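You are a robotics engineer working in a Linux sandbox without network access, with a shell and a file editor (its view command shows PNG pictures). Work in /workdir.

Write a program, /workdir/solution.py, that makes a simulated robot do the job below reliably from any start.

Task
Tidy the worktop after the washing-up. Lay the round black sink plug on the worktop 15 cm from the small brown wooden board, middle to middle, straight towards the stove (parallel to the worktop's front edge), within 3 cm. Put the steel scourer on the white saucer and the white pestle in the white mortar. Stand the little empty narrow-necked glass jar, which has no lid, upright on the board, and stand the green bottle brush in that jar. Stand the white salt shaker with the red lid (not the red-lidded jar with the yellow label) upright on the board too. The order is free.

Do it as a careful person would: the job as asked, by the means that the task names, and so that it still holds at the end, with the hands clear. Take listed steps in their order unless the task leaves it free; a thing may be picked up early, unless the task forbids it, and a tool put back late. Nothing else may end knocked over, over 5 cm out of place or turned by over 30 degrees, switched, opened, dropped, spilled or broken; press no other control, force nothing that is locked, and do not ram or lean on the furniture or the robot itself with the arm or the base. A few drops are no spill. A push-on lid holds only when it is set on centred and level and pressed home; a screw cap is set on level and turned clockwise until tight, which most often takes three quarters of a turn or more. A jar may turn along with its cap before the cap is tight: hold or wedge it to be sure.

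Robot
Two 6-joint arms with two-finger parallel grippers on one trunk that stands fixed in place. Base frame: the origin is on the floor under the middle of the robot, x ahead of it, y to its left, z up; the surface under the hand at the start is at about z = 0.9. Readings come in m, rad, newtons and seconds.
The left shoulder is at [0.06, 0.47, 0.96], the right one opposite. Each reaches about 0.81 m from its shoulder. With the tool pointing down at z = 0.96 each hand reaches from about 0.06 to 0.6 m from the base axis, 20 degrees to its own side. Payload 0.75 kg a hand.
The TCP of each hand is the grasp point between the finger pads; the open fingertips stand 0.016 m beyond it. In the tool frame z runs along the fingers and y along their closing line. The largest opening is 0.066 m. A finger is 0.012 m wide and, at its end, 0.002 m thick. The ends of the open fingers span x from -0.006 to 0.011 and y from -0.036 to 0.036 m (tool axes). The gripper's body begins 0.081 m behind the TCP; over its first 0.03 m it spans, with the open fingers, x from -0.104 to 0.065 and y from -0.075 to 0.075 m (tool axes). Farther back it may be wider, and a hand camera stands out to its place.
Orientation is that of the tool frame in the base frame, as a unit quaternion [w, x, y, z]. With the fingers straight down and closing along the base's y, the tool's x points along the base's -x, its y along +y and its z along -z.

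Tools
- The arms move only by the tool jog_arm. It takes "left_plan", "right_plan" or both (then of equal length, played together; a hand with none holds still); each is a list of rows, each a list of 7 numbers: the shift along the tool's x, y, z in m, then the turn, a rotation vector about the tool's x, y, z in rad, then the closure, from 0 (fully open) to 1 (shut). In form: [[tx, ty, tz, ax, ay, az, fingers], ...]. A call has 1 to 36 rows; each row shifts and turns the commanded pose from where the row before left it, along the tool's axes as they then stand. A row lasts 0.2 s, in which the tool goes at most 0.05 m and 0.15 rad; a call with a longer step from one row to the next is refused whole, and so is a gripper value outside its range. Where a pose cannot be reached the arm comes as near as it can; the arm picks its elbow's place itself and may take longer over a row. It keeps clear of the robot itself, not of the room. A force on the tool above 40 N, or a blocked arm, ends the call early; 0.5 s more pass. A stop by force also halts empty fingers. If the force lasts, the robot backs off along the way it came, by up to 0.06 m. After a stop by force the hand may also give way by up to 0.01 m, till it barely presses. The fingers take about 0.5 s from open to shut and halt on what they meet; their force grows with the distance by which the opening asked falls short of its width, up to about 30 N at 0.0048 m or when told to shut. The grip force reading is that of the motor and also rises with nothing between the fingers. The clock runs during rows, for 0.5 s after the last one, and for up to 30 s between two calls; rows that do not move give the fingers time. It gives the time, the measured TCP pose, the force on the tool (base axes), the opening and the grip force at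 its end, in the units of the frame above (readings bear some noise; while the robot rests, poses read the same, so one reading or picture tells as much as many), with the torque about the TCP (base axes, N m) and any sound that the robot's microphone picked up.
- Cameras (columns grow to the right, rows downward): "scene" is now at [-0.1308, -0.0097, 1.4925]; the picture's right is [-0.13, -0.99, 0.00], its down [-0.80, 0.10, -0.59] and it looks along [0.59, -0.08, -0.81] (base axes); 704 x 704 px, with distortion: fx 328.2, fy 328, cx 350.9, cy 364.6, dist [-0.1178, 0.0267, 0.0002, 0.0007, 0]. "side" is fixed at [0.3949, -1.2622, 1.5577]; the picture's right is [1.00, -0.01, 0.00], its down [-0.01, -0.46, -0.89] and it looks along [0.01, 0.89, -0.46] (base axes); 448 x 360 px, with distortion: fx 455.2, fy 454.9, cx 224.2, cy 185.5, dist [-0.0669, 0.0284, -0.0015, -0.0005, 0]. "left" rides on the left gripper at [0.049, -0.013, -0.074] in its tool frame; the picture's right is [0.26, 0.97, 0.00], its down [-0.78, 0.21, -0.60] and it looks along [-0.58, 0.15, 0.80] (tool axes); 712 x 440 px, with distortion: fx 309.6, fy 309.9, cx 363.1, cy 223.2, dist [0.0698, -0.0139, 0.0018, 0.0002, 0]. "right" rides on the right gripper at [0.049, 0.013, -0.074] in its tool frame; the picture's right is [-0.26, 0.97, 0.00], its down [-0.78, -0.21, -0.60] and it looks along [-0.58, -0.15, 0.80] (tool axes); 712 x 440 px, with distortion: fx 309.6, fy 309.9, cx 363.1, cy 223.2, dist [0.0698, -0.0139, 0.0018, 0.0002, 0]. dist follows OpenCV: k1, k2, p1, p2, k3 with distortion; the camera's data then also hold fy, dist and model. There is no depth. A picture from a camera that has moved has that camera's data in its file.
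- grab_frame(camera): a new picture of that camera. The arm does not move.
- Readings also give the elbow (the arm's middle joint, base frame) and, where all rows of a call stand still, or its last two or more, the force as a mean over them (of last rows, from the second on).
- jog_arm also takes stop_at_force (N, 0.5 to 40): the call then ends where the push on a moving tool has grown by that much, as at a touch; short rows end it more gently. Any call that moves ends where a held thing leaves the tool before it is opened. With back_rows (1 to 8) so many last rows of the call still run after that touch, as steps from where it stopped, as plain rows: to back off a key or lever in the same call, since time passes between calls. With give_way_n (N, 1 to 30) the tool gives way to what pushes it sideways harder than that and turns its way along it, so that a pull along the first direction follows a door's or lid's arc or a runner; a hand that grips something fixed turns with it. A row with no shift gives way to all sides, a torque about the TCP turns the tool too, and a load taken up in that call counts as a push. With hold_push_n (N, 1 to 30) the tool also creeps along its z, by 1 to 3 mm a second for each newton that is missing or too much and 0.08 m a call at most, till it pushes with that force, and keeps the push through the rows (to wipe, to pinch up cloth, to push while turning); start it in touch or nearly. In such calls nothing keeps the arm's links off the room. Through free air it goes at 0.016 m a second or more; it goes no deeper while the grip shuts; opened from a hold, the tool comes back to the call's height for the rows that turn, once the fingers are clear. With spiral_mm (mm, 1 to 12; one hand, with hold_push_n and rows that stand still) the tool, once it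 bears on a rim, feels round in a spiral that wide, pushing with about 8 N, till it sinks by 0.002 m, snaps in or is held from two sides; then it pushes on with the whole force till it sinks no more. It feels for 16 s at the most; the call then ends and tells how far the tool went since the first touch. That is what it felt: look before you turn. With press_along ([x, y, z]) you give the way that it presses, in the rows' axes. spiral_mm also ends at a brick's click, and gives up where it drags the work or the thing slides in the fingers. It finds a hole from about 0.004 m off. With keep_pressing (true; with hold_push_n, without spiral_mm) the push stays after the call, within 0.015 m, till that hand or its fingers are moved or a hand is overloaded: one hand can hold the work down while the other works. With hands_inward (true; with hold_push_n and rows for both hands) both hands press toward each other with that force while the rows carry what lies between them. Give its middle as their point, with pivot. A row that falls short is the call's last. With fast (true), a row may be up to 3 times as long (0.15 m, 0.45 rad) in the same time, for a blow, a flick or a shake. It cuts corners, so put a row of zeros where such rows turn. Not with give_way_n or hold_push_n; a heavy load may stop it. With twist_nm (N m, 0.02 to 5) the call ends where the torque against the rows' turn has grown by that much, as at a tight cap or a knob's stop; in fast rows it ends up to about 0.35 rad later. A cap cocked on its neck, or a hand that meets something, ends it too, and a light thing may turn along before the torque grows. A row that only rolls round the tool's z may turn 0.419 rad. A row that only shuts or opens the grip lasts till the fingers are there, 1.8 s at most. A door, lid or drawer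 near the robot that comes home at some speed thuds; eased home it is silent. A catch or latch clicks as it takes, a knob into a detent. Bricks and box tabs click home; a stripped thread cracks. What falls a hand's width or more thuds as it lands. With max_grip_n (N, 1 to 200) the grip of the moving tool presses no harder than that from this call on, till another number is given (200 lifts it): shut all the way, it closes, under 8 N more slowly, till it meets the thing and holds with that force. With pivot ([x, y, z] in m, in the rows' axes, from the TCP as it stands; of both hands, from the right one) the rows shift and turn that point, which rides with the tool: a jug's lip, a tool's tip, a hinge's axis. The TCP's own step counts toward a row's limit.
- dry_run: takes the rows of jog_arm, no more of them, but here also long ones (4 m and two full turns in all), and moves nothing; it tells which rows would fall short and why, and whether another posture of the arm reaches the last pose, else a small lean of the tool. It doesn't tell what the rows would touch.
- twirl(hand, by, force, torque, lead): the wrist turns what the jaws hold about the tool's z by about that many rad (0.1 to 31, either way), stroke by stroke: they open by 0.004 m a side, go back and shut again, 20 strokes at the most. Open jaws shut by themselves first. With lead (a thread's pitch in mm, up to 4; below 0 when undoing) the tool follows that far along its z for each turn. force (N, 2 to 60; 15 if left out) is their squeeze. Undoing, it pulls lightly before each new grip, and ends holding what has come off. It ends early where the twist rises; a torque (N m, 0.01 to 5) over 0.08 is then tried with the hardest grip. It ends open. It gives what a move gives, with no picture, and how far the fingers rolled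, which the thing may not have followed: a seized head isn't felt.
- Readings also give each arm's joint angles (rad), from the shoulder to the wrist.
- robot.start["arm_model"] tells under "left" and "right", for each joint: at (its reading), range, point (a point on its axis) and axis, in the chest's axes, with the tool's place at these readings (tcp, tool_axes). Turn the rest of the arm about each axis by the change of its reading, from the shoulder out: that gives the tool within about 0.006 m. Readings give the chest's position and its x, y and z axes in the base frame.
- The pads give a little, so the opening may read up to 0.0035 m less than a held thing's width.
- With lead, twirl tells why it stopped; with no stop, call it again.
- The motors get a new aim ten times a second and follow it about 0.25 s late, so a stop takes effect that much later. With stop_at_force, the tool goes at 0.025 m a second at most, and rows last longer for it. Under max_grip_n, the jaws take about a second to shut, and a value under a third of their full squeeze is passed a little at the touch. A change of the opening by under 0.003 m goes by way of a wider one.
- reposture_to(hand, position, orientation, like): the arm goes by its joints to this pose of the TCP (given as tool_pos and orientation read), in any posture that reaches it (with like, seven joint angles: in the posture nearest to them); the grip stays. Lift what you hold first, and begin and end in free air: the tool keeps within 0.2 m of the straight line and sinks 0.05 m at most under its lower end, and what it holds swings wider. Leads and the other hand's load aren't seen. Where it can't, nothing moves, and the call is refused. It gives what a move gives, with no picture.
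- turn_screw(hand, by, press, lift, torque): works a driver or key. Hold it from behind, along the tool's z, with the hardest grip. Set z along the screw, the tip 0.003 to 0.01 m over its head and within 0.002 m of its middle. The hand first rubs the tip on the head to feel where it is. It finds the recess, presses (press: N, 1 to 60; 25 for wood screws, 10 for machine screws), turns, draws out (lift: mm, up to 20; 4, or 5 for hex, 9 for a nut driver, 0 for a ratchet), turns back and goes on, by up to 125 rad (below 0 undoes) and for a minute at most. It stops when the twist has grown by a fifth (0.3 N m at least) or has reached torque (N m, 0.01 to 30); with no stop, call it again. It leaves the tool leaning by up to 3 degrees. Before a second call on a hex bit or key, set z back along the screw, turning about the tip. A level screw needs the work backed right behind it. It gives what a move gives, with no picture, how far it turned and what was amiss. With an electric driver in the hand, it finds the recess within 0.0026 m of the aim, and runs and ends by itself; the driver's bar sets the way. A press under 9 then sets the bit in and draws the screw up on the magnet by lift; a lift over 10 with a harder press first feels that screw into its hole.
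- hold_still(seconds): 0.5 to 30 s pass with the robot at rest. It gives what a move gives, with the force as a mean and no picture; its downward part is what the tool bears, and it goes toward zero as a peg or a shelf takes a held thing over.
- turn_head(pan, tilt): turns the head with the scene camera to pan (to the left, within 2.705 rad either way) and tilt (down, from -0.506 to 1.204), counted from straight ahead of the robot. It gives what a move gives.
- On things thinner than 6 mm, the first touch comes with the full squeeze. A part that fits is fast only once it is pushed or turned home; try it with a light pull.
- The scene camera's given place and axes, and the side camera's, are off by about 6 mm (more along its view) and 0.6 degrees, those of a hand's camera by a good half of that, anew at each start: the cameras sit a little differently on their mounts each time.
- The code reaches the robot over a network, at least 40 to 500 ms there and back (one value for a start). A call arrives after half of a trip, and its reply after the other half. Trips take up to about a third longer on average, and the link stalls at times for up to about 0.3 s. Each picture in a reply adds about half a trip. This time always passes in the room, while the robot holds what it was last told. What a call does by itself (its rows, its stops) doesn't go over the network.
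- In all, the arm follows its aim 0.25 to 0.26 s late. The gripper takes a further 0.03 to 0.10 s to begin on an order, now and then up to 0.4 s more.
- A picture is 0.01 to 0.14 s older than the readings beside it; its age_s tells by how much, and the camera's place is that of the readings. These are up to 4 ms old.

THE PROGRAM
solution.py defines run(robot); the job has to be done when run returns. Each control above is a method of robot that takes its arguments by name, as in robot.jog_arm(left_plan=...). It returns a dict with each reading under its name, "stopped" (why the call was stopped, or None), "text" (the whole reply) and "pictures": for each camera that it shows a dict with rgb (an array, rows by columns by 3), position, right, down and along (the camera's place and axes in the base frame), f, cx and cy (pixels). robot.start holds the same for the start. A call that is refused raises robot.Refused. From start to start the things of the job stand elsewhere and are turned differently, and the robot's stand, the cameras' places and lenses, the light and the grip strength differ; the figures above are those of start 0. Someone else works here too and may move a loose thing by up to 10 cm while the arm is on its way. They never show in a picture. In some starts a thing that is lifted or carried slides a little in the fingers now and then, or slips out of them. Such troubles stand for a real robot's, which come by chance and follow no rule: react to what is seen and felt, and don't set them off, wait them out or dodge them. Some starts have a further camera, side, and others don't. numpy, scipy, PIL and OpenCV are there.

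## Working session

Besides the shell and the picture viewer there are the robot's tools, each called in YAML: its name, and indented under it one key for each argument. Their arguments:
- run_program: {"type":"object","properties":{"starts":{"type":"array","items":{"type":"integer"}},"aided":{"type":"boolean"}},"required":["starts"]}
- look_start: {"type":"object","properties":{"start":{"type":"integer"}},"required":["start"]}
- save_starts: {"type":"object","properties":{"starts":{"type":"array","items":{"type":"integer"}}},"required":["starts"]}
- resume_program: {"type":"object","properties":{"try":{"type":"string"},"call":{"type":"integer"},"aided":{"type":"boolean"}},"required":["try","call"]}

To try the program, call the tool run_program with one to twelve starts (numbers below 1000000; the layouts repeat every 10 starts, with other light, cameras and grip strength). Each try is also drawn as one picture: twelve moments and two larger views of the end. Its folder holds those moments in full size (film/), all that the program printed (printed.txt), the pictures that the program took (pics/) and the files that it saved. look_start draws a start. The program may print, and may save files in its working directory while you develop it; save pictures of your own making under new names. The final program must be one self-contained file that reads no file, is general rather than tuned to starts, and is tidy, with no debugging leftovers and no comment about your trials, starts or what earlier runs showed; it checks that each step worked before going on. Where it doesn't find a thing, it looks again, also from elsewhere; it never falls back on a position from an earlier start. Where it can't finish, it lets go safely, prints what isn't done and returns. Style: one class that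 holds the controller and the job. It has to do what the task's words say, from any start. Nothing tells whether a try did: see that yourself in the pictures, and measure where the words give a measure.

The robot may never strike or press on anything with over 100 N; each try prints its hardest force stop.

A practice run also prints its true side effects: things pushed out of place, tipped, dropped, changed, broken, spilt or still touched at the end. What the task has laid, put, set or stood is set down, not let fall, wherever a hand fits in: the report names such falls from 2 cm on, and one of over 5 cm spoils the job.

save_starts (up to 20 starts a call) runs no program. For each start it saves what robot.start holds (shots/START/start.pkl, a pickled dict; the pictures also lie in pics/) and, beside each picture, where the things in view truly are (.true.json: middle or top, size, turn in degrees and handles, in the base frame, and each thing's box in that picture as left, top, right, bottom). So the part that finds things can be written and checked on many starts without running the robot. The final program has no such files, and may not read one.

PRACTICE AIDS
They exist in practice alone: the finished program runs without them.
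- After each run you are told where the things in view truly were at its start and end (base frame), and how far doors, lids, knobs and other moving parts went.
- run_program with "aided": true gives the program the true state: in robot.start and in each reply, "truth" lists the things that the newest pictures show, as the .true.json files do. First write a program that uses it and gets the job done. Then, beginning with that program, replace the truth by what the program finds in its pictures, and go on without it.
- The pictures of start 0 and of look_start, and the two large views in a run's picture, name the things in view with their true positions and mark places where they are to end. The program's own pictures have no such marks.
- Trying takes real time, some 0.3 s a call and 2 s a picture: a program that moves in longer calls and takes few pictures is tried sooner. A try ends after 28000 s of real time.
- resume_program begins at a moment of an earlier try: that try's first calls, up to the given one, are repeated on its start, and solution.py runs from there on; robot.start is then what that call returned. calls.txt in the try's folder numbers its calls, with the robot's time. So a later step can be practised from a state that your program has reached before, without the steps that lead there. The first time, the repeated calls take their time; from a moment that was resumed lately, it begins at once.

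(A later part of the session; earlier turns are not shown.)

```bash
cd /workdir && cat src/c_vision.py src/c_wfind.py src/c_xcalib.py
```

```text
    # ------------------------------------------------------------------ pictures

    @staticmethod
    def project(view, points):
        """Pixel columns and rows of points; those behind or far beside the camera land outside."""
        local = (points - view.position.astype(points.dtype)) @ view.axes.T.astype(points.dtype)
        depth = np.maximum(local[..., 2], 1e-4)
        x, y = local[..., 0] / depth, local[..., 1] / depth
        k1, k2, p1, p2, _ = view.dist
        square = np.minimum(x * x + y * y, 2.5)
        scale = 1 + square * (k1 + k2 * square) + 2 * p1 * y.clip(-2, 2) + 2 * p2 * x.clip(-2, 2)
        return view.fx * (x * scale + p2 * square) + view.cx, view.fy * (y * scale + p1 * square) + view.cy

    def rays(self, view, pixels):
        matrix = np.array([[view.fx, 0, view.cx], [0, view.fy, view.cy], [0, 0, 1]])
        flat = cv2.undistortPoints(np.asarray(pixels, float).reshape(-1, 1, 2), matrix, np.array(view.dist))[:, 0]
        return self.unit(np.c_[flat, np.ones(len(flat))] @ view.axes)

    def on_plane(self, view, pixels, height):
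        rays = self.rays(view, pixels)
        return view.position + rays * ((height - view.position[2]) / np.minimum(rays[:, 2], -1e-3))[:, None]

    @staticmethod
    def sample(image, columns, rows):
        return cv2.remap(image, columns.astype(np.float32), rows.astype(np.float32), cv2.INTER_LINEAR)

    def cover(self, view, points):
        """Blanks the part of the picture that the hull of the points takes up."""
        points = points[self.unit(points - view.position) @ view.axes[2] > 0.3]
        if len(points):
            pixels = np.stack(self.project(view, points), -1)
            cv2.fillConvexPoly(view.free, cv2.convexHull(np.round(pixels).astype(np.int32)), 0)

    def cover_arm(self, view, hand):
        """Blanks what an arm hides in the picture."""
        position, axes = self.pose(hand)
        _, wrist, elbow = self.joints(hand, position, axes)
        balls = self.hand_balls(self.width(hand))
        if hand.load and hand.load.name != "brush":
            balls = np.vstack([balls, self.load_balls(hand.load)])
        centres = np.vstack([position + balls[:, :3] @ axes.T, np.linspace(wrist, elbow, 12),
                             np.linspace(elbow, hand.shoulder, 12)])
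        radii = np.r_[balls[:, 3] + 0.008, np.full(24, 0.04)]
        depths = (centres - view.position) @ view.axes[2]
        ahead = depths > 0.5 * np.linalg.norm(centres - view.position, axis=1)
        for column, row, radius in zip(*self.project(view, centres[ahead]), view.fx * radii[ahead] / depths[ahead]):
            cv2.circle(view.free, (int(column), int(row)), int(radius + 1), 0, -1)

    def grab(self, camera):
        return self.call("grab_frame", camera=camera)["pictures"][camera]

    def look(self, camera):
        return self.make_view(self.grab(camera), self.hands.get(camera))

    def make_view(self, picture, hand=None):
        """A picture with its camera's corrected pose, what the robot hides in it, its edges and colours."""
        axes = Rotation.from_matrix([picture["right"], picture["down"], picture["along"]]).as_matrix()
        view = Record(position=np.array(picture["position"], float), axes=axes, fx=picture["f"],
                      fy=picture.get("fy", picture["f"]), cx=picture["cx"], cy=picture["cy"],
                      dist=[float(k) for k in picture.get("dist", [0] * 5)], rgb=picture["rgb"], background=None)
        view.free = np.ones(view.rgb.shape[:2], np.float32)
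        if hand:
            view.position, view.axes = self.in_tool(view, hand)
            for side in (-1, 1):
                corners = (self.FINGER_CORNERS + (0, self.width(hand) / 2, 0)) * (1, side, 1)
                self.cover(view, np.linspace(corners[:, None], corners[None], 8).reshape(-1, 3))
            view.free = cv2.erode(view.free, np.ones((7, 7)))
            position, axes = self.pose(hand)
            view.position, view.axes = position + axes @ view.position, view.axes @ axes.T
        else:
            view.position += self.scene_offset
        for other in self.hands.values():
            if other is not hand:
                self.cover_arm(view, other)
        view.free[:3] = view.free[-3:] = view.free[:, :3] = view.free[:, -3:] = 0
        self.add_colours(view)
        self.add_edges(view)
        return view

    def in_tool(self, view, hand):
        """A hand camera's place and axes in its tool's frame."""
        position, axes = self.read_pose(hand)
        return axes.T @ (view.position - position) + hand.mount, view.axes @ axes

    def add_colours(self, view):
        """Maps from 0 to 1 of the colours that matter, judged against the white of the worktop."""
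        smooth = cv2.GaussianBlur(view.rgb.astype(np.float32), (0, 0), 0.8) + 6
        rows, columns = np.nonzero(view.free[::8, ::8])
        spots = self.on_plane(view, np.c_[columns, rows] * 8, self.WORKTOP)
        on_top = (np.abs(spots[:, 0] - 0.48) < 0.2) & (np.abs(spots[:, 1]) < 0.42)
        colours = smooth[::8, ::8][rows, columns][on_top if on_top.sum() > 60 else slice(None)]
        low, high = np.percentile(colours.min(1), (45, 85))
        view.white = np.median(colours[(colours.min(1) >= low) & (colours.min(1) <= high)], axis=0)
        red, green, blue = np.moveaxis(np.log(smooth / view.white), -1, 0)
        light = (red + green + blue) / 3
        spread = np.maximum(np.maximum(red, green), blue) - np.minimum(np.minimum(red, green), blue)

        def ramp(value, start, end):
            return np.clip((value - start) / (end - start), 0, 1)

        white = ramp(spread, 0.3, 0.16) * ramp(light, -1.25, -0.8)
        tint = cv2.GaussianBlur(white * np.clip(green - (red + blue) / 2, -0.04, 0.04), (0, 0), 1)
        grey = np.log(view.rgb.mean(2, dtype=np.float32) + 15)
        busy = cv2.GaussianBlur(np.abs(grey - cv2.medianBlur(grey, 5)), (0, 0), 2)
        view.maps = {
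            "white": white,
            "dark": ramp(light, -0.7, -1.2) * ramp(spread, 0.8, 0.5),
            "red": ramp(red - green, 0.25, 0.6) * ramp(blue - green, -0.3, -0.1),
            "yellow": ramp(green - blue, 0.2, 0.45) * ramp(red - green, 0.35, 0.2),
            "brown": ramp(red - green, 0.08, 0.2) * ramp(red - blue, 0.1, 0.25),
            "green": ramp(green - red, 0.15, 0.4) * ramp(blue - green, 0.1, -0.02),
            "glass": np.clip(tint / 0.025, -1, 1),
            "speckled": ramp(busy, 0.015, 0.05) * ramp(spread, 0.45, 0.3)}

    @staticmethod
    def add_edges(view):
        """Edge directions (as doubled angles, the longer the clearer) at three sharpnesses."""
        image = cv2.GaussianBlur(np.log(view.rgb.astype(np.float32) + 20), (0, 0), 0.7)
        light = image.mean(2, keepdims=True)
        image = light + 0.8 * cv2.GaussianBlur(image - light, (0, 0), 0.8)
        dx, dy = cv2.Scharr(image, -1, 1, 0), cv2.Scharr(image, -1, 0, 1)
        energy = (dx * dx + dy * dy).sum(2)
        direction = np.dstack([(dy * dy - dx * dx).sum(2), -2 * (dx * dy).sum(2)])
        bright = (view.free > 0) & (view.maps["white"] > 0.9)
        noise = 4 * np.percentile(energy[bright if bright.sum() > 500 else view.free > 0], 40) + 0.05
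        soft = sum((cv2.GaussianBlur(slope, (0, 0), 2.2) ** 2).sum(2) for slope in (dx, dy))
        crisp = np.clip((np.sqrt(energy / (soft + 1e-6)) - 1.05) / 0.5, 0, 1)
        weight = (energy + noise) ** -0.5
        energy, direction, noise = energy * weight, direction * (weight * crisp)[..., None], noise ** 0.5
        view.edges = [cv2.GaussianBlur(direction, (0, 0), sharp)
                      / (cv2.GaussianBlur(energy, (0, 0), wide) + floor * noise)[..., None].astype(np.float32)
                      for sharp, wide, floor in ((0.4, 1.3, 0.6), (1.3, 2.2, 0.5), (3.5, 4.5, 0.4))]

    # ------------------------------------------------------------------ matching shapes

    def own_axes(self, view, foot, axis):
        """For round things: the directions towards and across the camera, its distance and height."""
        offset = view.position.astype(np.float32) - foot
        height = (offset * axis).sum(-1, keepdims=True)
        towards = offset - height * axis
        distance = np.linalg.norm(towards, axis=-1, keepdims=True) + 1e-6
        return np.stack([towards / distance, np.cross(axis, towards / distance), axis], 1), distance, height

    def round_outline(self, name, distance, height):
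        """Points, steps along the outline and weights for a round thing, in its own axes."""
        profile = np.array(self.PROFILES[name], np.float32)
        steps = np.diff(profile, axis=0)
        lengths = np.linalg.norm(steps, axis=1)
        normals = np.vstack([(0, -1), steps[:, ::-1] * (1, -1) / lengths[:, None], (0, 1)]).astype(np.float32)
        spacing = (2 * lengths.sum() + 8 * profile[:, 0].max()) / 70
        parts = []
        for start, step, length, (out, up) in zip(profile, steps, lengths, normals[1:]):
            number = int(np.ceil(length / spacing))
            if out > 0.2:
                radius, level = (start + step * ((np.arange(number, dtype=np.float32) + 0.5) / number)[:, None]).T
                cos = (radius - up * (height - level) / out) / distance
                for side in (-1, 1):
                    sin = side * np.sqrt(np.maximum(1 - cos ** 2, 0))
                    parts.append((radius * cos, radius * sin, level, step[0] * cos / number,
                                  step[0] * sin / number, step[1] / number, np.abs(cos) < 1))
        rings = [(*point, below, above) for point, below, above in zip(profile, normals, normals[1:])
                 if below[0] * above[1] - below[1] * above[0] > 0.15]
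        rings += [(*point, None, None) for point in self.INNER_RINGS.get(name, [])]
        for radius, level, below, above in rings:
            number = max(int(2 * np.pi * radius / spacing), 6)
            angle = (np.arange(number, dtype=np.float32) + 0.5) * (2 * np.pi / number)
            cos, sin, arc = np.cos(angle), np.sin(angle), radius * 2 * np.pi / number
            if below is None:
                weight = 0.5 * (height > level) + 0 * cos
            else:
                first, second = (n[0] * (distance * cos - radius) + n[1] * (height - level) > 0 for n in (below, above))
                weight = (first ^ second) + (first & second) * self.CREASES.get(name, 0.0) * (below @ above < 0.5)
            parts.append((radius * cos, radius * sin, level, -arc * sin, arc * cos, 0, weight))
        table = np.concatenate([np.stack(np.broadcast_arrays(*part), -1, dtype=np.float32) for part in parts], 1)
        return table[..., :3], table[..., 3:6], table[..., 6]

    def board_outline(self, camera):
        """Points, steps along the outline and weights for the board with its rounded edges, in its own axes."""
        corners = np.array([(-1, -1, 0), (1, -1, 0), (1, 1, 0), (-1, 1, 0)]) * (self.BOARD / 2 - 0.001)
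        sides = np.roll(corners, -1, 0) - corners
        points = (corners[:, None] + sides[:, None] * np.linspace(0.08, 0.92, 12)[:, None]).reshape(-1, 3)
        steps = np.repeat(sides / 12, 12, axis=0)
        facing = ((camera[:, None] - points) * np.cross(steps, self.UP)).sum(-1) > 0
        points = np.vstack([points + level * self.UP for level in (0.001, self.BOARD[2] - 0.001)])
        return np.float32(points), np.float32(np.vstack([steps, steps])), np.hstack([facing, 1 - 0.4 * facing])

    def edge_match(self, view, points, steps, weight, level):
        """How well picture edges follow outlines (one to a row), and the share of them that is in view."""
        columns, rows = self.project(view, points)
        ahead = self.project(view, points + 0.1 * steps)
        du, dv = ahead[0] - columns, ahead[1] - rows
        length = np.hypot(du, dv) + 1e-6
        edges = self.sample(view.edges[level], columns, rows)
        match = (edges[..., 0] * (du * du - dv * dv) + edges[..., 1] * 2 * du * dv) / length ** 2
        weight = weight * np.minimum(length, 2 * np.median(length[0]) + 0.1)
        seen = weight * self.sample(view.free, columns, rows)
        total = weight.sum(1) + 1e-9
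        return (match.clip(-0.3, 1.3) * seen).sum(1) / (seen.sum(1) + 0.12 * total), seen.sum(1) / total

    def blob_match(self, view, points, weight):
        """How well outlines (one to a row) enclose a speckled patch."""
        middle = points.mean(1, keepdims=True)
        total = 0.0
        for scale, share in ((0.5, 1), (0.75, 1), (0.95, 1), (1.15, -1), (1.35, -1), (1.6, -1)):
            pixels = self.project(view, middle + scale * (points - middle))
            seen = self.sample(view.free, *pixels)
            speckled = self.sample(view.maps["speckled"], *pixels) * seen + 0.3 * (1 - seen)
            total += share * (speckled * weight).sum(1) / (3 * weight.sum(1) + 1)
        return total

    def colour_match(self, view, name, foot, frames):
        """How well the colours on and round a thing agree with it, from 0 to 1."""
        agreement = 1.0
        for colour, least, spread, inside, outside in self.COLOURS[name]:
            values = []
            for spots in (inside, outside):
                radius, height = np.array(spots, np.float32).reshape(-1, 2).T
                local = np.stack(np.broadcast_arrays(*(np.outer(f(spread), radius) for f in (np.cos, np.sin)), height), -1)
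                if spots is outside and name in self.TALL:
                    local = np.stack([(0 * radius, side * radius, height) for side in (-1, 1)]).swapaxes(1, 2)
                if not len(spots):
                    values.append(0.0)
                    continue
                points = foot[:, None] + np.float32(local.reshape(-1, 3)) @ frames
                pixels = self.project(view, points)
                seen = self.sample(view.free, *pixels) * (points[..., 0] > self.front + 0.006)
                unseen = 0.5 if spots is inside else 0.0
                values.append(((self.sample(view.maps[colour], *pixels) * seen).sum(1) + 0.3 * unseen) / (seen.sum(1) + 0.3))
            agreement = agreement * (least + (1 - least) * np.clip(values[0] - values[1], 0, 1))
        return agreement

    def match(self, view, name, foot, axis, level):
        """Scores for a thing at many places. The board's axis is its long side."""
        foot, axis = np.float32(foot), np.float32(axis)
        if name == "board":
            frames = np.float32(np.stack([axis, np.cross(self.UP, axis), 0 * axis + self.UP], 1))
        else:
            frames, distance, height = self.own_axes(view, foot, axis)
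        score = self.colour_match(view, name, foot, frames)
        worth = score >= min(0.12, score.max())
        foot, frames = foot[worth], frames[worth]
        if name == "board":
            points, steps, weight = self.board_outline(np.einsum("nij,nj->ni", frames, view.position - foot))
        else:
            points, steps, weight = self.round_outline(name, distance[worth], height[worth])
        points = foot[:, None] + points @ frames
< truncated lines 247-256 >
        weights /= weights.sum()
        best, shape = row, np.diag(spread)
        for level in levels:
            draws = self.random.normal(size=(count, len(row)))
            trials = np.vstack([row + draws @ shape, row, best])
            values = score(trials, level)
            order = np.argsort(-values[:count])[:elite]
            best, row = trials[values.argmax()], weights @ trials[order]
            scatter = (weights * draws[order].T) @ draws[order]
            shape = np.linalg.cholesky(0.75 * scatter + 0.16 * np.eye(len(row))).T @ shape
        return best, float(values.max())

    @staticmethod
    def peaks(values, rows, apart, count):
        """The indices of the highest values whose rows lie apart from each other."""
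        order, chosen = np.argsort(-values)[:1500], []
        while len(order) and len(chosen) < count:
            chosen.append(order[0])
            order = order[np.linalg.norm(rows[order] - rows[order[0]], axis=1) > apart]
        return chosen

    # ------------------------------------------------------------------ finding things

    def height_of(self, name):
        return 0.0 if name == "board" else self.PROFILES[name][-1][1]

    def as_row(self, name, thing):
        """A thing as six numbers: its middle and its axis (the board's long side)."""
        axis = thing.long_side if name == "board" else thing.axis
        return np.r_[thing.foot + axis * self.height_of(name) / 2, axis]

    def as_thing(self, name, row):
        axis = self.unit(row[3:])
        if name == "board":
            return Record(foot=row[:3], axis=self.UP, long_side=axis * (1 if axis[0] > 0 else -1))
        return Record(foot=row[:3] - axis * self.height_of(name) / 2, axis=axis)

    def visible(self, view, name, rows):
        """The share of the thing that the view would show, for each row."""
        radius = 0.05 if name == "board" else 0.7 * np.max(self.PROFILES[name], axis=0)[0]
        along = np.linspace(-0.45, 0.45, 6)[:, None] * self.height_of(name) * self.unit(rows[:, None, 3:])
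        around = self.turn(self.UP, 2.1 * np.arange(6) + np.arange(6) // 3)[..., 0] * radius
        return self.sample(view.free, *self.project(view, rows[:, None, :3] + along + around)).mean(1)

    def pool(self, views, name, rows, scores):
        """The mean of scores over the views that show the rows; what few views show counts less."""
        if len(views) == 1:
            return scores[0]
        shares = np.clip([2 * self.visible(view, name, rows) for view in views], 0.05, 1)
        return (0.08 + (shares * scores).sum(0)) / (0.4 + shares.sum(0))

    def rate(self, views, name, rows, blur):
        """Scores for rows, where the edges may be off by about blur m."""
        if len(rows) > 4000:
            parts = np.array_split(rows, len(rows) // 3000 + 1)
            return np.concatenate([self.rate(views, name, part, blur) for part in parts])
        axis = self.unit(rows[:, 3:])
        foot = rows[:, :3] - axis * self.height_of(name) / 2
        scores = []
        for view in views:
            level = np.digitize(blur * view.fx / np.linalg.norm(foot.mean(0) - view.position), (0.9, 2.8))
            scores.append(self.match(view, name, foot, axis, level))
            if view.background:
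                scores[-1] -= self.match(view.background, name, foot, axis, level).clip(0)
        return self.pool(views, name, rows, scores)

    def without(self, view, names, margin=0.002):
        """A copy of the view in which the parts that these things take up are left out of all matches."""
        view = Record(**{**vars(view), "free": view.free.copy()})
        for name in names:
            for foot, axis, radius, height in self.cylinders(name, self.things[name]):
                ring = self.turn(axis, np.arange(16) * np.pi / 8) @ self.unit(np.cross(axis, (0.3, 1, 0.1)))
                points = foot + (radius + margin) * ring + np.linspace(0, height, 6)[:, None, None] * axis
                self.cover(view, points.reshape(-1, 3))
        return view

    def polish(self, views, name, rows, spread, count):
        """Improves the most promising rows; gives them as things with their scores, the best first."""
        level = rows[:, 2].mean()

        def rating(trials, blur):
            off_level = ((trials[:, 2] - level) / spread[2]) ** 2 if spread[2] else 0.0
            return self.rate(views, name, trials, blur) * (1 - 0.02 * off_level)

        things = []
        for i in self.peaks(rating(rows, 0.004), rows * (1, 1, 1, 0.03, 0.03, 0.03), 0.012, count):
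            row, score = self.climb(rating, rows[i], spread, (0.004, 0.002, 0.002, 0.001, 0.001, 0.0007, 0.0007), 90)
            things.append(self.as_thing(name, row))
            things[-1].score = score
        return sorted(things, key=lambda thing: -thing.score)

    def refit(self, views, name, thing, reach, depth=0.0, turning=0.0):
        """The best match of a thing within reach of its place; its height and axis may be in doubt, too."""
        spread = np.array([reach, reach, depth, turning, turning, 0])
        draws = self.random.uniform(-1, 1, (int(100 + 6e5 * reach ** 2 + 3000 * turning), 6))
        rows = self.as_row(name, thing) + np.vstack([0 * draws[:1], draws, -draws]) * spread
        spread = np.minimum(spread, (0.003, 0.003, 1, 0.04, 0.04, 0))
        return self.polish(views, name, rows, spread, 1 + 2 * (reach > 0.012))[0]

    def trust(self, name, thing):
        """A factor that lowers the score of a match at places where a close look did not bear it out."""
        return 0.8 ** sum(which == name and np.linalg.norm(place - thing.foot) < 0.025 for which, place in self.doubts)

    def support(self, views, name, thing):
        """How well the views bear a match out, when each may be off by a little."""
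        fits = [self.refit([view], name, thing, 0.008) for view in views]
        scores = [[fit.score * max(1 - (np.linalg.norm(fit.foot - thing.foot) / 0.05) ** 2, 0)] for fit in fits]
        return self.pool(views, name, self.as_row(name, thing)[None], scores)[0] * self.trust(name, thing)

    def ground(self, spots):
        """The spots put down on the worktop, or on the board where it lies."""
        board, spots = self.things.get("board"), spots * (1, 1, 0) + self.WORKTOP * self.UP
        if board:
            local = (spots - board.foot) @ np.array([board.long_side, np.cross(self.UP, board.long_side)]).T
            spots[..., 2] += self.BOARD[2] * (np.abs(local) < self.BOARD[:2] / 2).all(-1)
        return spots

    def search(self, views, name, lying=False):
        """The best match of a thing anywhere on the worktop but behind the kettle."""
        step = 0.012 if lying else self.SOUGHT[name][1]
        x, y = np.meshgrid(np.arange(0.015, 0.49, step) + self.front, np.arange(-0.62, 0.55, step))
        spots = np.c_[x.ravel(), y.ravel(), np.full(x.size, self.WORKTOP)]
        if "kettle" in self.things and name != "kettle":
            beside = spots - self.things["kettle"].foot
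            spots = spots[(beside[:, 0] < -0.06) | (beside[:, 1] > 0.13)]
        angles = np.arange(0, np.pi * (1 + lying), 0.13)
        axes = np.c_[np.cos(angles), np.sin(angles), 0 * angles] if lying or name == "board" else self.UP[None]
        if name != "board":
            spots = self.ground(spots) + (self.GRIPS[name].width if lying else self.height_of(name)) / 2 * self.UP
        rows = np.c_[np.repeat(spots, len(axes), axis=0), np.tile(axes, (len(spots), 1))]
        turning = 0.04 * (len(axes) > 1)
        things = self.polish(views, name, rows, np.array([0.5 * step, 0.5 * step, 0, turning, turning, 0]), 6)
        for thing in things:
            thing.score = self.support(views, name, thing)
        return max(things, key=lambda thing: thing.score)

    def find_front_edge(self, view):
        """Measures where the white worktop meets its wooden front."""
        x, y = np.meshgrid(np.arange(0.14, 0.42, 0.001), np.arange(-0.6, 0.31, 0.015))
        pixels = self.project(view, np.stack([x, y, 0 * x + self.WORKTOP], -1))
        white = self.sample(view.maps["white"] - view.maps["brown"], *pixels)
        rise = cv2.filter2D(white, -1, np.repeat([[-0.125, 0.125]], 8, axis=1))
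        edge, y = x[0, rise.argmax(1)][rise.max(1) > 0.8], y[rise.max(1) > 0.8, 0]
        if len(y) < 15:
            raise self.Setback("the worktop's front edge is not in view")
        pairs = self.random.integers(len(y), size=(200, 2))
        slopes = np.diff(edge[pairs])[:, 0] / (np.diff(y[pairs])[:, 0] + 1e-9)
        misses = np.abs(edge - edge[pairs[:, :1]] - slopes[:, None] * (y - y[pairs[:, :1]]))
        close = misses[np.minimum(misses, 0.004).sum(1).argmin()] < 0.004
        slope, self.front = np.polyfit(y[close], edge[close], 1)
        self.along_edge = -self.unit(np.array([slope, 1.0, 0.0]))

    def recheck(self, view, name):
        """The match of a thing near its known place, or None if it is hidden. In a vessel it may lean any way."""
        thing = self.things[name]
        in_front = [other for other in self.things if other not in (name, "board", "saucer", "mortar")
                    and (name in ("board", "saucer", "mortar") or self.things[other].foot[0] < thing.foot[0])]
        in_vessel = name in ("pestle", "brush") and self.is_home(name)
        if name == "brush" and in_vessel:
            in_front = ["jar"]
        view = self.without(view, in_front)
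        if self.visible(view, name, self.as_row(name, thing)[None])[0] < 0.3:
            return None
        if in_vessel:
            view.background = self.background
            standing = Record(foot=thing.foot, axis=self.UP)
            found = self.refit([view], name, standing, 0.03, 0.004, 0.45)
            found.foot, found.axis = thing.foot, self.UP
            if name == "pestle":
                standing.foot = thing.foot - 0.018 * self.UP
                leaning = self.refit([view], name, standing, 0.025, 0.004, 1.7)
                if leaning.score > found.score:
                    found.axis, found.score = leaning.axis, leaning.score
        else:
            found = self.refit([view], name, thing, 0.02, turning=0.03 * (name == "board" or thing.axis[2] < 0.7))
        found.score *= self.trust(name, found)
        return found

    def find_anew(self, views, name, unsure=()):
        """The best match of a thing among the other known things; the first view is the scene camera's.

        What matches just as well in the first picture of the bare worktop does not count.
        """
        others = [other for other in self.things if other not in (name, "board", *unsure)
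                  and (other != "saucer" or name != "scourer")]
        views = [self.without(view, others, 0.002 if view is views[0] else 0.006) for view in views]
        views[0].background = self.background
        found = self.search(views, name, lying=name == "brush")
        if name in self.disturbed and name in self.TALL and name != "brush":
            lying = self.search(views, name, lying=True)
            found = lying if 0.85 * lying.score > found.score else found
        return found

    def take_stock(self, views):
        """Confirms each thing that no hand holds at its known place, or else finds it anew or forgets it."""
        held = [hand.load.name for hand in self.hands.values() if hand.load]
        unsure = {}
        for name in (name for name in self.SOUGHT if name not in held):
            known = self.things.get(name)
            there = self.recheck(views[0], name) if known else Record(score=0.0)
            if known and there and there.score > max(self.SOUGHT[name][0], 0.75 * known.score):
                self.things[name] = there
            elif there:
                unsure[name] = there.score
        for name in list(unsure):
            least, score = self.SOUGHT[name][0], unsure.pop(name)
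            found = self.find_anew(views, name, unsure)
            if found.score > max(least, 1.3 * score):
                self.things[name] = found
            elif score > 0.5 * least:
                self.things[name].score = score
            else:
                self.things.pop(name, None)

    # ------------------------------------------------------------------ calibration

    def fingertip_rating(self, hand, view):
        """A function that rates shifts of the hand's camera by the dark fingertips' outline in the view."""
        position, axes = self.pose(hand)
        light = cv2.GaussianBlur(np.log(view.rgb.mean(2, dtype=np.float32) + 20), (0, 0), 0.8)
        edges = self.FINGERTIP_EDGES + (0, self.width(hand) / 2, 0)
        edges = np.vstack([edges, edges[:, ::-1] * (1, -1, 1)])
        points = np.linspace(edges[:, 0], edges[:, 1], 12)[1:-1].reshape(-1, 3)
        steps = np.tile(edges[:, 1] - edges[:, 0], (10, 1))

        def rating(shifts, level):
            pixels, ahead = (np.array(self.project(view, position + (spots - shifts[:, None]) @ axes.T))
                             for spots in (points, points + 0.01 * steps))
            outward = (ahead - pixels)[::-1] / np.linalg.norm(ahead - pixels, axis=0) * (1.2, 3, 8)[level]
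            outward[1] *= -1
            return np.tanh(self.sample(light, *(pixels + outward)) - self.sample(light, *(pixels - outward))).mean(1)

        return rating

    def measure_mount(self, hand, ratings):
        """Finds how far the hand's camera sits from where it should."""
        fits = [self.climb(lambda shifts, level: sum(rating(shifts, level) for rating in ratings), np.zeros(3),
                           (0.004, 0.004, 0.004), (2, 2, 2, 1, 1, 1, 1, 0, 0, 0), 200) for _ in range(3)]
        hand.mount = hand.mount + max(fits, key=lambda fit: fit[1])[0]

    def measure_wrist(self, hand, view):
        """Finds the errors of the wrist's joints by the board; gives how far from its place the hand sees it."""
        board = self.things["board"]
        position, axes = self.pose(hand)
        frame = np.array([board.long_side, np.cross(self.UP, board.long_side), self.UP])
        points, steps, weight = self.board_outline((view.position - board.foot)[None] @ frame.T)
        spread = np.array([0.012, 0.012, 0.004, 0.04, 0.04, 0.04])

        def rating(rows, level):
            back = self.twist(hand, position, axes, rows[:, 3:])
            outline = position + (board.foot + points @ frame + rows[:, None, :3] - position) @ back
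            return (self.edge_match(view, np.float32(outline), np.float32(steps @ frame @ back), weight, level)[0]
                    - 0.012 * ((rows / spread) ** 2).sum(1))

        fits = [self.climb(rating, np.zeros(6), 0.8 * spread, (2,) * 5 + (1,) * 5 + (0,) * 5, 400) for _ in range(4)]
        row, score = max(fits, key=lambda fit: fit[1])
        if score < 0.55:
            raise self.Setback(f"the {hand.side} hand does not see the board where it was")
        hand.wrist_errors = hand.wrist_errors + row[3:]
        return row[:3]
```

```bash
cd /workdir && sed -n 240,277p src/c_vision.py | head -24; cat src/d_plan.py
```

```text
        worth = score >= min(0.12, score.max())
        foot, frames = foot[worth], frames[worth]
        if name == "board":
            points, steps, weight = self.board_outline(np.einsum("nij,nj->ni", frames, view.position - foot))
        else:
            points, steps, weight = self.round_outline(name, distance[worth], height[worth])
        points = foot[:, None] + points @ frames
        fit, seen = self.edge_match(view, points, steps @ frames, weight, level)
        if name == "scourer":
            fit = self.blob_match(view, points, weight)
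        score[worth] *= fit * np.minimum(seen / 0.25, 1)
        return np.where(worth, score, 0)

    def climb(self, score, row, spread, levels, count=160):
        """Improves a row of numbers by random trials that gather round the best; gives it with its score."""
        elite = max(count // 12, 6)
        weights = np.log(elite + 0.5) - np.log(np.arange(1, elite + 1))
        weights /= weights.sum()
        best, shape = row, np.diag(spread)
        for level in levels:
            draws = self.random.normal(size=(count, len(row)))
            trials = np.vstack([row + draws @ shape, row, best])
            values = score(trials, level)
            order = np.argsort(-values[:count])[:elite]
    # ------------------------------------------------------------------ planning

    def targets(self, name):
        """The places where the foot of a thing may go, and the height to bring it in at."""
        if name in ("scourer", "pestle", "brush"):
            host = self.things[self.HOSTS[name]]
            floor, rim = self.FLOORS[self.HOSTS[name]], self.PROFILES[self.HOSTS[name]][-1][1]
            return [host.foot + floor * self.UP], rim - floor + 0.03
        board = self.things["board"]
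        if name == "plug":
            return [board.foot + self.PLUG_DISTANCE * self.along_edge], 0.03
        lengthwise = 0.043 * board.long_side * (1 if name == "shaker" else -1)
        sideways = np.cross(self.UP, board.long_side)
        return [board.foot + self.BOARD[2] * self.UP + lengthwise + offset * sideways
                for offset in (0, -0.016, 0.016)], 0.03

    def strain(self, angles, gap):
        """The cost of a series of poses: little room, a stretched arm, a wrist twisted or near its dead point."""
        least = gap.min(-1)
        cost = ((np.maximum(0.03 - least, 0) / 0.015) ** 2 + 2 * np.maximum(0.85 - angles[..., 2].min(-1), 0)
                + 3 * np.maximum(np.abs(angles[..., 3]).max(-1) - 1.05, 0)
                + 5 * np.maximum(0.22 - np.abs(angles[..., 4]).min(-1), 0))
        return np.where((least < -0.002 - self.leeway()) | (np.ptp(angles[..., 3], axis=-1) > 0.9), np.inf, cost)

    def grasps(self, hand, name):
        """The ways in which this hand can take the thing, the best first."""
        thing, grip = self.things[name], self.GRIPS[name]
        least, best, most = grip.tilts
        tilts = np.arange(least, most + 0.01, 0.1)
        point, depth = thing.foot + grip.height * thing.axis, grip.depth
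        if thing.axis[2] > 0.7:
            tilt, swing = map(np.ravel, np.meshgrid(tilts, np.arange(-0.8, 0.81, 0.2)))
            axes = self.axes(self.bearing(hand, point) + swing, tilt)
        else:
            tilt, swing = map(np.ravel, np.meshgrid(tilts[tilts > 0.95], (-0.2, -0.1, 0, 0.1, 0.2)))
            axes = self.turn(thing.axis, swing) @ self.axes(np.arctan2(*thing.axis[1::-1]), tilt - np.pi / 2)
            depth, swing = max(0.0175 - (point[2] - self.WORKTOP), 0), 4 * swing
        position = point - depth * axes[..., 2]
        way = position[:, None] - np.linspace(0, self.STANDOFF, 5)[:, None] * axes[:, None, :, 2]
        way = np.concatenate([way, position[:, None] + self.LIFT * self.UP], 1)
        way_axes = np.broadcast_to(axes[:, None], way.shape + (3,))
        cost = self.strain(*self.assess(hand, way, way_axes, grip.opening, skip=[name]))
        cost += np.abs(tilt - best) + np.abs(swing) + self.whim(len(cost), self.failures[name])
        return [Record(cost=cost[i], tilt=tilt[i], position=position[i], axes=axes[i],
                       load=Record(name=name, foot=axes[i].T @ (thing.foot - position[i]), axis=axes[i].T @ thing.axis))
                for i in np.argsort(cost) if np.isfinite(cost[i])]

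    def upright_axes(self, load, heading):
        """The tool axes that hold the load upright."""
        axes = self.axes(heading, np.arctan2(-load.axis[0], -load.axis[2]))
        return axes @ self.turn((0, 0, 1), np.arcsin(load.axis[1]) * (load.axis[0] < -0.5))

    def placing(self, hand, start, load, feet, height):
        """The best way for this hand, coming from a pose, to set its load down at one of the places, or None."""
        name = load.name
        if not len(feet):
            return None
        which, swing = map(np.ravel, np.meshgrid(range(len(feet)), np.arange(-0.8, 0.81, 0.2)))
        foot = np.array(feet)[which]
        axes = self.upright_axes(load, self.bearing(hand, foot) + swing)
        position = foot - axes @ load.foot
        down = position[:, None] + np.linspace(0, height, 4)[:, None] * self.UP
        away = position[:, None] - np.linspace(0, self.RETREAT, 4)[:, None] * axes[:, None, :, 2]
        way_axes = np.broadcast_to(axes[:, None], down.shape + (3,))
        grip = self.GRIPS[name]
        host = [self.HOSTS[name]] if name == "scourer" else []
        first = self.assess(hand, down, way_axes, grip.width, skip=[name, *host])
        second = self.assess(hand, away, way_axes, self.release_opening(name), skip=[name, *host])
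        cost = self.strain(*(np.concatenate(pair, 1) for pair in zip(first, second)))
        cost += np.abs(swing) + 0.1 * (which > 0) + self.whim(len(cost), self.failures[name])
        cost += 0.8 * (first[0][:, -1, 4] * self.joints(hand, *start)[0][4] < 0)
        balls = self.load_balls(load)
        room = self.gap_to_things(position[:, None] + balls[:, :3] @ np.swapaxes(axes, 1, 2), balls[:, 3],
                                  [name, "board", self.HOSTS.get(name)])
        cost[room < 0.006] = np.inf
        i = cost.argmin()
        if np.isfinite(cost[i]):
            return Record(cost=cost[i], foot=foot[i], position=position[i], axes=axes[i], height=height)
        return None

    def release_opening(self, name):
        return min(self.GRIPS[name].width + 0.04, self.FULL_OPENING)

    def carry_plan(self, name, feet, height):
        """The best way for one hand to take the thing to one of the places, or None."""
        best = None
        for hand in self.hands.values():
            tried = set()
            for grasp in self.grasps(hand, name):
                if grasp.tilt in tried or (best and grasp.cost > best.cost):
                    continue
                tried.add(grasp.tilt)
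                place = self.placing(hand, (grasp.position, grasp.axes), grasp.load, feet, height)
                if place and (best is None or grasp.cost + place.cost < best.cost):
                    best = Record(cost=grasp.cost + place.cost, name=name, hand=hand, grasp=grasp, place=place,
                                  final=True)
        return best

    def cost_after(self, plan, name):
        """What it would cost to bring a thing home once the plan has been carried out."""
        was = self.things[plan.name]
        self.things[plan.name] = Record(foot=plan.place.foot, axis=self.UP)
        onward = self.carry_plan(name, *self.targets(name))
        self.things[plan.name] = was
        return onward.cost if onward else np.inf

    def free_spots(self, name):
        """Free places on the worktop between the two arms, the roomiest first."""
        spots = np.array([(self.front + x, y, self.WORKTOP) for x in np.arange(0.08, 0.29, 0.04)
                          for y in np.arange(-0.16, 0.161, 0.04)])
        room = self.gap_to_things(spots[:, None] + 0.005 * self.UP, self.GRIPS[name].width / 2, [name])
        spots, room = spots[room > 0.025], room[room > 0.025]
        return spots[np.argsort(np.abs(spots[:, 1]) - 3 * np.minimum(room, 0.07))[:10]]

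    def plan_for(self, name):
        """How to bring a thing home, or else to where the other hand can take it over."""
        feet, height = self.targets(name)
        plans = [plan for plan in (self.carry_plan(name, [foot], height) for foot in feet) if plan]
        for plan in plans:
            plan.rank = plan.cost + 0.1 * (plan is not plans[0])
            partner = {"jar": "shaker", "shaker": "jar"}.get(name)
            if partner in self.things and not self.is_home(partner):
                plan.rank += min(self.cost_after(plan, partner), 20)
        if name != "brush" and min((plan.cost for plan in plans), default=np.inf) > 5:
            for spot in self.free_spots(name):
                plan = self.carry_plan(name, [spot], 0.03)
                if plan and np.linalg.norm(spot - self.things[name].foot) > 0.04:
                    plan.final = False
                    plan.rank = plan.cost + self.cost_after(plan, name) + 3
                    plans.append(plan)
        return min((plan for plan in plans if np.isfinite(plan.rank)), key=lambda plan: plan.rank, default=None)

    def next_plan(self, names):
        """The first of the things that can be moved with room to spare, or else the easiest."""
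        plans = []
        for name in names:
            plan = self.plan_for(name)
            if plan and plan.cost < 2.5:
                return plan
            plans += [plan] if plan else []
        return min(plans, key=lambda plan: plan.cost, default=None)

    def is_home(self, name):
        thing = self.things.get(name)
        host = self.things.get(self.HOSTS.get(name, "board"))
        if thing is None or host is None:
            return False
        offset = thing.foot - host.foot
        if name == "plug":
            return np.linalg.norm((offset - self.PLUG_DISTANCE * self.along_edge)[:2]) < 0.02
        if name == "brush":
            return np.linalg.norm(offset[:2]) < 0.03 and thing.axis[2] > 0.7
        if name in self.HOSTS:
            return np.linalg.norm(offset[:2]) < {"scourer": 0.035, "pestle": 0.05}[name]
        reach = np.abs([offset @ host.long_side, offset @ np.cross(self.UP, host.long_side)])
        return thing.axis[2] > 0.95 and (reach < self.BOARD[:2] / 2 - 0.016).all()
```

```bash
cd /workdir && cat src/e_job.py
```

```text
    # ------------------------------------------------------------------ looking round

    def watch(self, hand, point, distance, best=0.5, skip=()):
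        """Brings the hand's camera to where it sees the point beyond the fingertips."""
        tilt, swing = map(np.ravel, np.meshgrid(np.arange(0.2, 1.1, 0.1), np.arange(-0.6, 0.61, 0.2)))
        axes = self.axes(self.bearing(hand, point) + swing, tilt)
        sight = axes @ (distance * np.array([-0.33, 0, 0.944]))
        position = point - sight - axes @ (0.049, 0, -0.074)
        cost = self.strain(*self.assess(hand, position[:, None], axes[:, None], self.FULL_OPENING))
        in_the_way = self.gap_to_things(point - np.linspace(0.2, 1, 9)[:, None] * sight[:, None], 0.035, skip)
        cost += np.abs(tilt - best) + np.abs(swing) + 30 * np.maximum(-in_the_way, 0)
        cost += self.whim(len(cost), self.failures["view"])
        if not np.isfinite(cost.min()):
            raise self.Setback(f"the {hand.side} hand has no view of the place")
        if hand.closure:
            self.set_fingers(hand, self.FULL_OPENING)
        self.travel(hand, position[cost.argmin()], axes[cost.argmin()])

    @contextmanager
    def keeping_high(self):
        """Makes the hands stay above things that may not have been found so far."""
        self.headroom = 0.13
        try:
            yield
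        finally:
            self.headroom = 0.0

    def scene_view(self):
        for hand in self.hands.values():
            if not hand.load:
                self.park(hand)
        return self.look("scene")

    def calibrate(self, hand):
        """Measures the hand's camera and wrist; gives how far from its known place the hand sees the board."""
        ratings = [self.fingertip_rating(hand, self.look(hand.side))]
        self.watch(hand, self.things["board"].foot + self.BOARD[2] * self.UP, 0.36)
        picture = self.grab(hand.side)
        self.measure_mount(hand, ratings + [self.fingertip_rating(hand, self.make_view(picture, hand))])
        offset = self.measure_wrist(hand, self.make_view(picture, hand))
        self.park(hand)
        return offset

    def prepare(self):
        """Makes the three cameras agree on the board."""
        self.call("turn_head", pan=0.05 + 0.15 * (0, 1, -1)[self.failures["view"] % 3], tilt=0.8)
        view = self.scene_view()
        self.find_front_edge(view)
        self.things.clear()
        self.take_stock([view])
        if "board" not in self.things:
            raise self.Setback("the board is not to be seen")
        board = self.things["board"]
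        with self.keeping_high():
            offsets = [self.calibrate(hand) for hand in self.hands.values()]
        if np.linalg.norm(self.refit([self.look("scene")], "board", board, 0.02).foot - board.foot) > 0.006:
            raise self.Setback("the board has been moved")
        offset = np.mean(offsets, axis=0) * (1, 1, 0)
        self.scene_offset += offset
        self.front += offset[0]
        for thing in self.things.values():
            thing.foot = thing.foot + offset
        self.prepared = True

    def look_out(self, hand, point):
        """A list with the hand's view of the place from above, if it can get one."""
        views = []
        with self.keeping_high():
            try:
                self.watch(hand, point, 0.38)
                views.append(self.look(hand.side))
            except self.Setback as setback:
                print(f"Setback: {setback}.")
        self.park(hand)
        return views

    def survey(self):
        """Finds the things with the scene camera; the hands' cameras help at first and when any is missing."""
        views = [self.scene_view()]
        self.take_stock(views)
        if any(hand.load for hand in self.hands.values()):
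            return
        if self.missing():
            self.background = None
        middle = self.things["board"].foot[1] + 0.1 if "board" in self.things else 0.0
        for spots in ((("left", 0.34, middle), ("right", 0.27, middle)),
                      (("left", 0.2, middle + 0.22), ("right", 0.15, middle - 0.3)),
                      (("left", 0.4, middle + 0.15), ("right", 0.38, middle - 0.12))):
            if self.background:
                break
            for side, depth, y in spots:
                views += self.look_out(self.hands[side], np.array([self.front + depth, y, self.WORKTOP + 0.05]))
            for name in self.FAINT:
                if not self.is_home(name):
                    self.things.pop(name, None)
            self.take_stock(views)
            if not self.missing():
                self.background = self.without(views[0], self.ORDER)

    def missing(self):
        return [name for name in (*self.ORDER, "board", "saucer", "mortar") if name not in self.things]

    # ------------------------------------------------------------------ taking and setting down

    def holds(self, hand):
        return self.width(hand) > 0.45 * self.GRIPS[hand.load.name].width

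    def held(self, hand):
        position, axes = self.pose(hand)
        return Record(foot=position + axes @ hand.load.foot, axis=axes @ hand.load.axis)

    def take_as_load(self, hand, name, thing):
        position, axes = self.pose(hand)
        hand.load = Record(name=name, foot=axes.T @ (thing.foot - position), axis=axes.T @ thing.axis)

    def is_felt_for(self, name):
        """Whether the fingertips feel for the worktop beside the thing, as its height is hard to see."""
        return name in ("scourer", "brush")

    def examine(self, hand, name, reach):
        """Measures the place of a thing with the hand's camera. The first look also sets the hand right."""
        view, known, first = self.look(hand.side), self.things[name], reach > 0.02
        doubt = dict(depth=0.0 if self.is_felt_for(name) else 0.007, turning=0.05 * (known.axis[2] < 0.7))
        least = 0.75 * self.SOUGHT[name][0]
        found = self.refit([view], name, known, reach, **doubt)
        if first or found.score < least:
            others = [other for other in self.things if other in self.ORDER and other != name]
            rival = self.refit([self.without(view, others)], name, known, 0.12, **doubt)
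            if 0.7 * rival.score > max(found.score, least) and np.linalg.norm(rival.foot - known.foot) > reach:
                self.things[name] = Record(foot=rival.foot - (rival.foot - known.foot) * self.UP, axis=rival.axis, score=0.0)
                raise self.Setback(f"the {name} has been moved")
        if found.score < least:
            self.doubts.append((name, known.foot))
            known.score = np.inf
            raise self.Setback(f"the {name} is not where it was")
        if first and not self.is_felt_for(name):
            offset = np.clip(hand.offset + 0.8 * (found.foot - known.foot), -0.016, 0.016)
            found.foot = found.foot - (offset - hand.offset)
            hand.offset = offset
        self.things[name] = found

    def pick(self, hand, name, grasp):
        grip, axes = self.GRIPS[name], grasp.axes
        self.set_fingers(hand, grip.opening)
        self.travel(hand, grasp.position - self.STANDOFF * axes[:, 2], axes)
        hand.way_out = Record(position=self.pose(hand)[0], opening=grip.opening)
        stages = {"plug": (0.05, 0.008, 0.0), "scourer": (0.05, 0.012, 0.012), "brush": (0.05, 0.012, 0.012)}
        for reach, distance in zip((0.03, 0.012, 0.008), stages.get(name, (0.05, 0.0, 0.0))):
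            self.examine(hand, name, reach)
            position = self.things[name].foot - axes @ grasp.load.foot - distance * axes[:, 2]
            if np.linalg.norm(self.pose(hand)[0] - position) > 0.0025:
                self.go(hand, position, axes, tolerance=0.0015 + 0.03 * distance)
        if self.is_felt_for(name):
            self.touch_down(hand, axes[:, 2], 0.0, 0.03)
        self.disturbed.add(name)
        self.set_fingers(hand, grip.width + 0.004, rows=3)
        self.set_fingers(hand, 0)
        if not 0.45 * grip.width < self.width(hand) < grip.width + 0.011:
            raise self.Setback(f"the fingers missed the {name}")
        self.take_as_load(hand, name, self.things.pop(name))
        if self.is_felt_for(name):
            hand.load.foot = grasp.load.foot
        self.go(hand, self.pose(hand)[0] + (self.LIFT + 0.005) * self.UP, axes, speed=0.008, tolerance=0.006, tries=2)
        hand.way_out = None

    def check_place(self, hand):
        """Makes sure that the thing which the load goes on, in or beside has not been moved."""
        name = self.HOSTS.get(hand.load.name, "board")
        view, known = self.look("scene"), self.things[name]
        there = self.recheck(view, name)
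        if there and there.score > 0.75 * known.score:
            found = there
        else:
            found = self.find_anew([view], name)
            if found.score < max(self.SOUGHT[name][0], 1.3 * there.score if there else 0.0):
                return
        if 0.012 < np.linalg.norm(found.foot - known.foot) < 0.15:
            self.things[name] = found
            raise self.Setback(f"the {name} has been moved")

    def sight_brush(self, hand, helper, reach):
        """Measures where the held brush is beside the jar's mouth, with two cameras."""
        jar, height = self.things["jar"], self.height_of("jar")
        views = [self.look("scene"), self.look(helper.side)]
        for view in views:
            seen = self.refit([view], "jar", jar, 0.022, turning=0.04)
            if seen.score < 0.7 * self.SOUGHT["jar"][0]:
                raise self.Setback("the jar is not where it was")
            view.position += jar.foot - seen.foot + height * (jar.axis - seen.axis)
        brush = self.refit(views, "brush", self.held(hand), reach, 0.4 * reach, 0.12)
        if brush.score < 0.7 * self.SOUGHT["brush"][0]:
            raise self.Setback("the brush is not to be seen over the jar")
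        self.take_as_load(hand, "brush", brush)

    def thread_brush(self, hand):
        """Leads the brush's handle through the jar's neck while the other hand watches."""
        helper = next(other for other in self.hands.values() if other is not hand)
        mouth = self.things["jar"].foot + self.height_of("jar") * self.UP
        self.watch(helper, mouth, 0.22, best=0.8, skip=["jar"])
        reach = 0.04
        for height in (0.022, 0.008):
            for attempt in range(7):
                self.sight_brush(hand, helper, reach)
                reach = 0.015
                brush, axes = self.held(hand), self.pose(hand)[1]
                miss = mouth + height * self.UP - brush.foot
                if np.linalg.norm(miss[:2]) < 0.0025 and abs(miss[2]) < 0.006 and brush.axis[2] > 0.997:
                    break
                if attempt == 6:
                    raise self.Setback("the brush does not come to rest over the jar")
                if brush.axis[2] <= 0.997:
                    axes = self.turn(np.cross(brush.axis, self.UP), 1.0) @ axes
                self.go(hand, mouth + height * self.UP - axes @ hand.load.foot, axes, speed=0.006)
        axes = self.pose(hand)[1]
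        for depth in (0.012, 0.035, 0.06):
            self.go(hand, mouth - depth * (axes @ hand.load.axis) - axes @ hand.load.foot, axes, speed=0.005,
                    tolerance=0.003, tries=2)

    def put(self, hand, place):
        name = hand.load.name
        position = place.foot - place.axes @ hand.load.foot
        self.travel(hand, position + place.height * self.UP, place.axes)
        self.go(hand, position + place.height * self.UP, place.axes, tolerance=0.003, tries=2)
        if not self.holds(hand):
            raise self.Setback(f"the {name} has slipped out of the fingers")
        if place.final:
            self.check_place(hand)
        hand.way_out = Record(position=self.pose(hand)[0], opening=self.release_opening(name))
        if name == "brush" and place.final:
            self.thread_brush(hand)
        else:
            self.go(hand, position + 0.018 * self.UP, place.axes, speed=0.008, tries=1)
        self.touch_down(hand, -self.UP, self.held(hand).foot[2] - place.foot[2] - 0.011, 0.05)
        self.things[name] = Record(foot=place.foot, axis=self.UP, score=0.0)
        self.let_go(hand)

    def let_go(self, hand):
        """Opens the fingers slowly and draws them back."""
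        name, hand.load = hand.load.name, None
        self.set_fingers(hand, self.GRIPS[name].width + 0.003, rows=3)
        self.set_fingers(hand, self.release_opening(name), rows=3)
        hand.way_out = None
        self.shift(hand, -self.RETREAT * self.pose(hand)[1][:, 2])

    # ------------------------------------------------------------------ the job

    def advance(self):
        """Moves one thing on; gives False when there is nothing more that can be done."""
        for hand in self.hands.values():
            if hand.load:
                self.busy_with = hand.load.name
                self.put(hand, self.place_for_load(hand))
                return True
        names = [name for name in self.ORDER if self.failures[name] < self.MOST_FAILURES and not self.is_home(name)
                 and name in self.things and self.HOSTS.get(name, "board") in self.things]
        plan = self.next_plan([name for name in names if name != "brush"])
        if plan is None and "brush" in names and self.is_home("jar"):
            plan = self.plan_for("brush")
        if plan is None:
            self.failures.update(names * 2)
            self.background = None
            return bool(names)
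        self.busy_with, plan.place.final = plan.name, plan.final
        self.pick(plan.hand, plan.name, plan.grasp)
        self.put(plan.hand, plan.place)
        return True

    def place_for_load(self, hand):
        """Where a held thing goes: home if that can be done, or else on a free spot."""
        name, place = hand.load.name, None
        if self.HOSTS.get(name, "board") in self.things and self.failures[name] < self.MOST_FAILURES:
            place = self.placing(hand, self.pose(hand), hand.load, *self.targets(name))
        if place:
            place.final = True
            return place
        place = self.placing(hand, self.pose(hand), hand.load, self.free_spots(name), 0.03)
        if place is None:
            raise self.Setback(f"there is no place for the {name}")
        place.final = False
        return place

    def recover(self):
        """Takes the hands out of close quarters after a setback."""
        for hand in self.hands.values():
            if hand.load and not self.holds(hand):
                hand.load = None
            way_out, hand.way_out = hand.way_out, None
            if way_out:
                if not hand.load:
                    self.set_fingers(hand, way_out.opening, rows=3)
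                self.go(hand, way_out.position, self.pose(hand)[1], tries=1)

    def leave(self):
        """Sets down whatever is still held, right where it is if need be, and takes the hands clear."""
        for hand in self.hands.values():
            if hand.load:
                self.failures[hand.load.name] = self.MOST_FAILURES
                with suppress(self.Setback):
                    self.put(hand, self.place_for_load(hand))
            if hand.load:
                with suppress(self.Setback):
                    self.touch_down(hand, -self.UP, 0.0, 0.3)
                with suppress(self.Setback):
                    self.let_go(hand)
            with suppress(self.Setback):
                self.park(hand)

    def work(self):
        """Looks round and moves one thing at a time until all is tidy or nothing helps."""
        for _ in range(self.MOST_ROUNDS):
            try:
                self.busy_with = "view"
                if not self.prepared:
                    self.prepare()
                self.survey()
                if not self.advance():
                    break
            except self.Setback as setback:
                print(f"Setback: {setback}.")
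                self.failures[self.busy_with] += 1
                with suppress(self.Setback):
                    self.recover()
        self.leave()
        undone = [name for name in self.ORDER if not self.is_home(name)]
        print("Not done: " + ", ".join(undone) + "." if undone else "The worktop is tidy.")


def run(robot):
    Tidier(robot).work()
```

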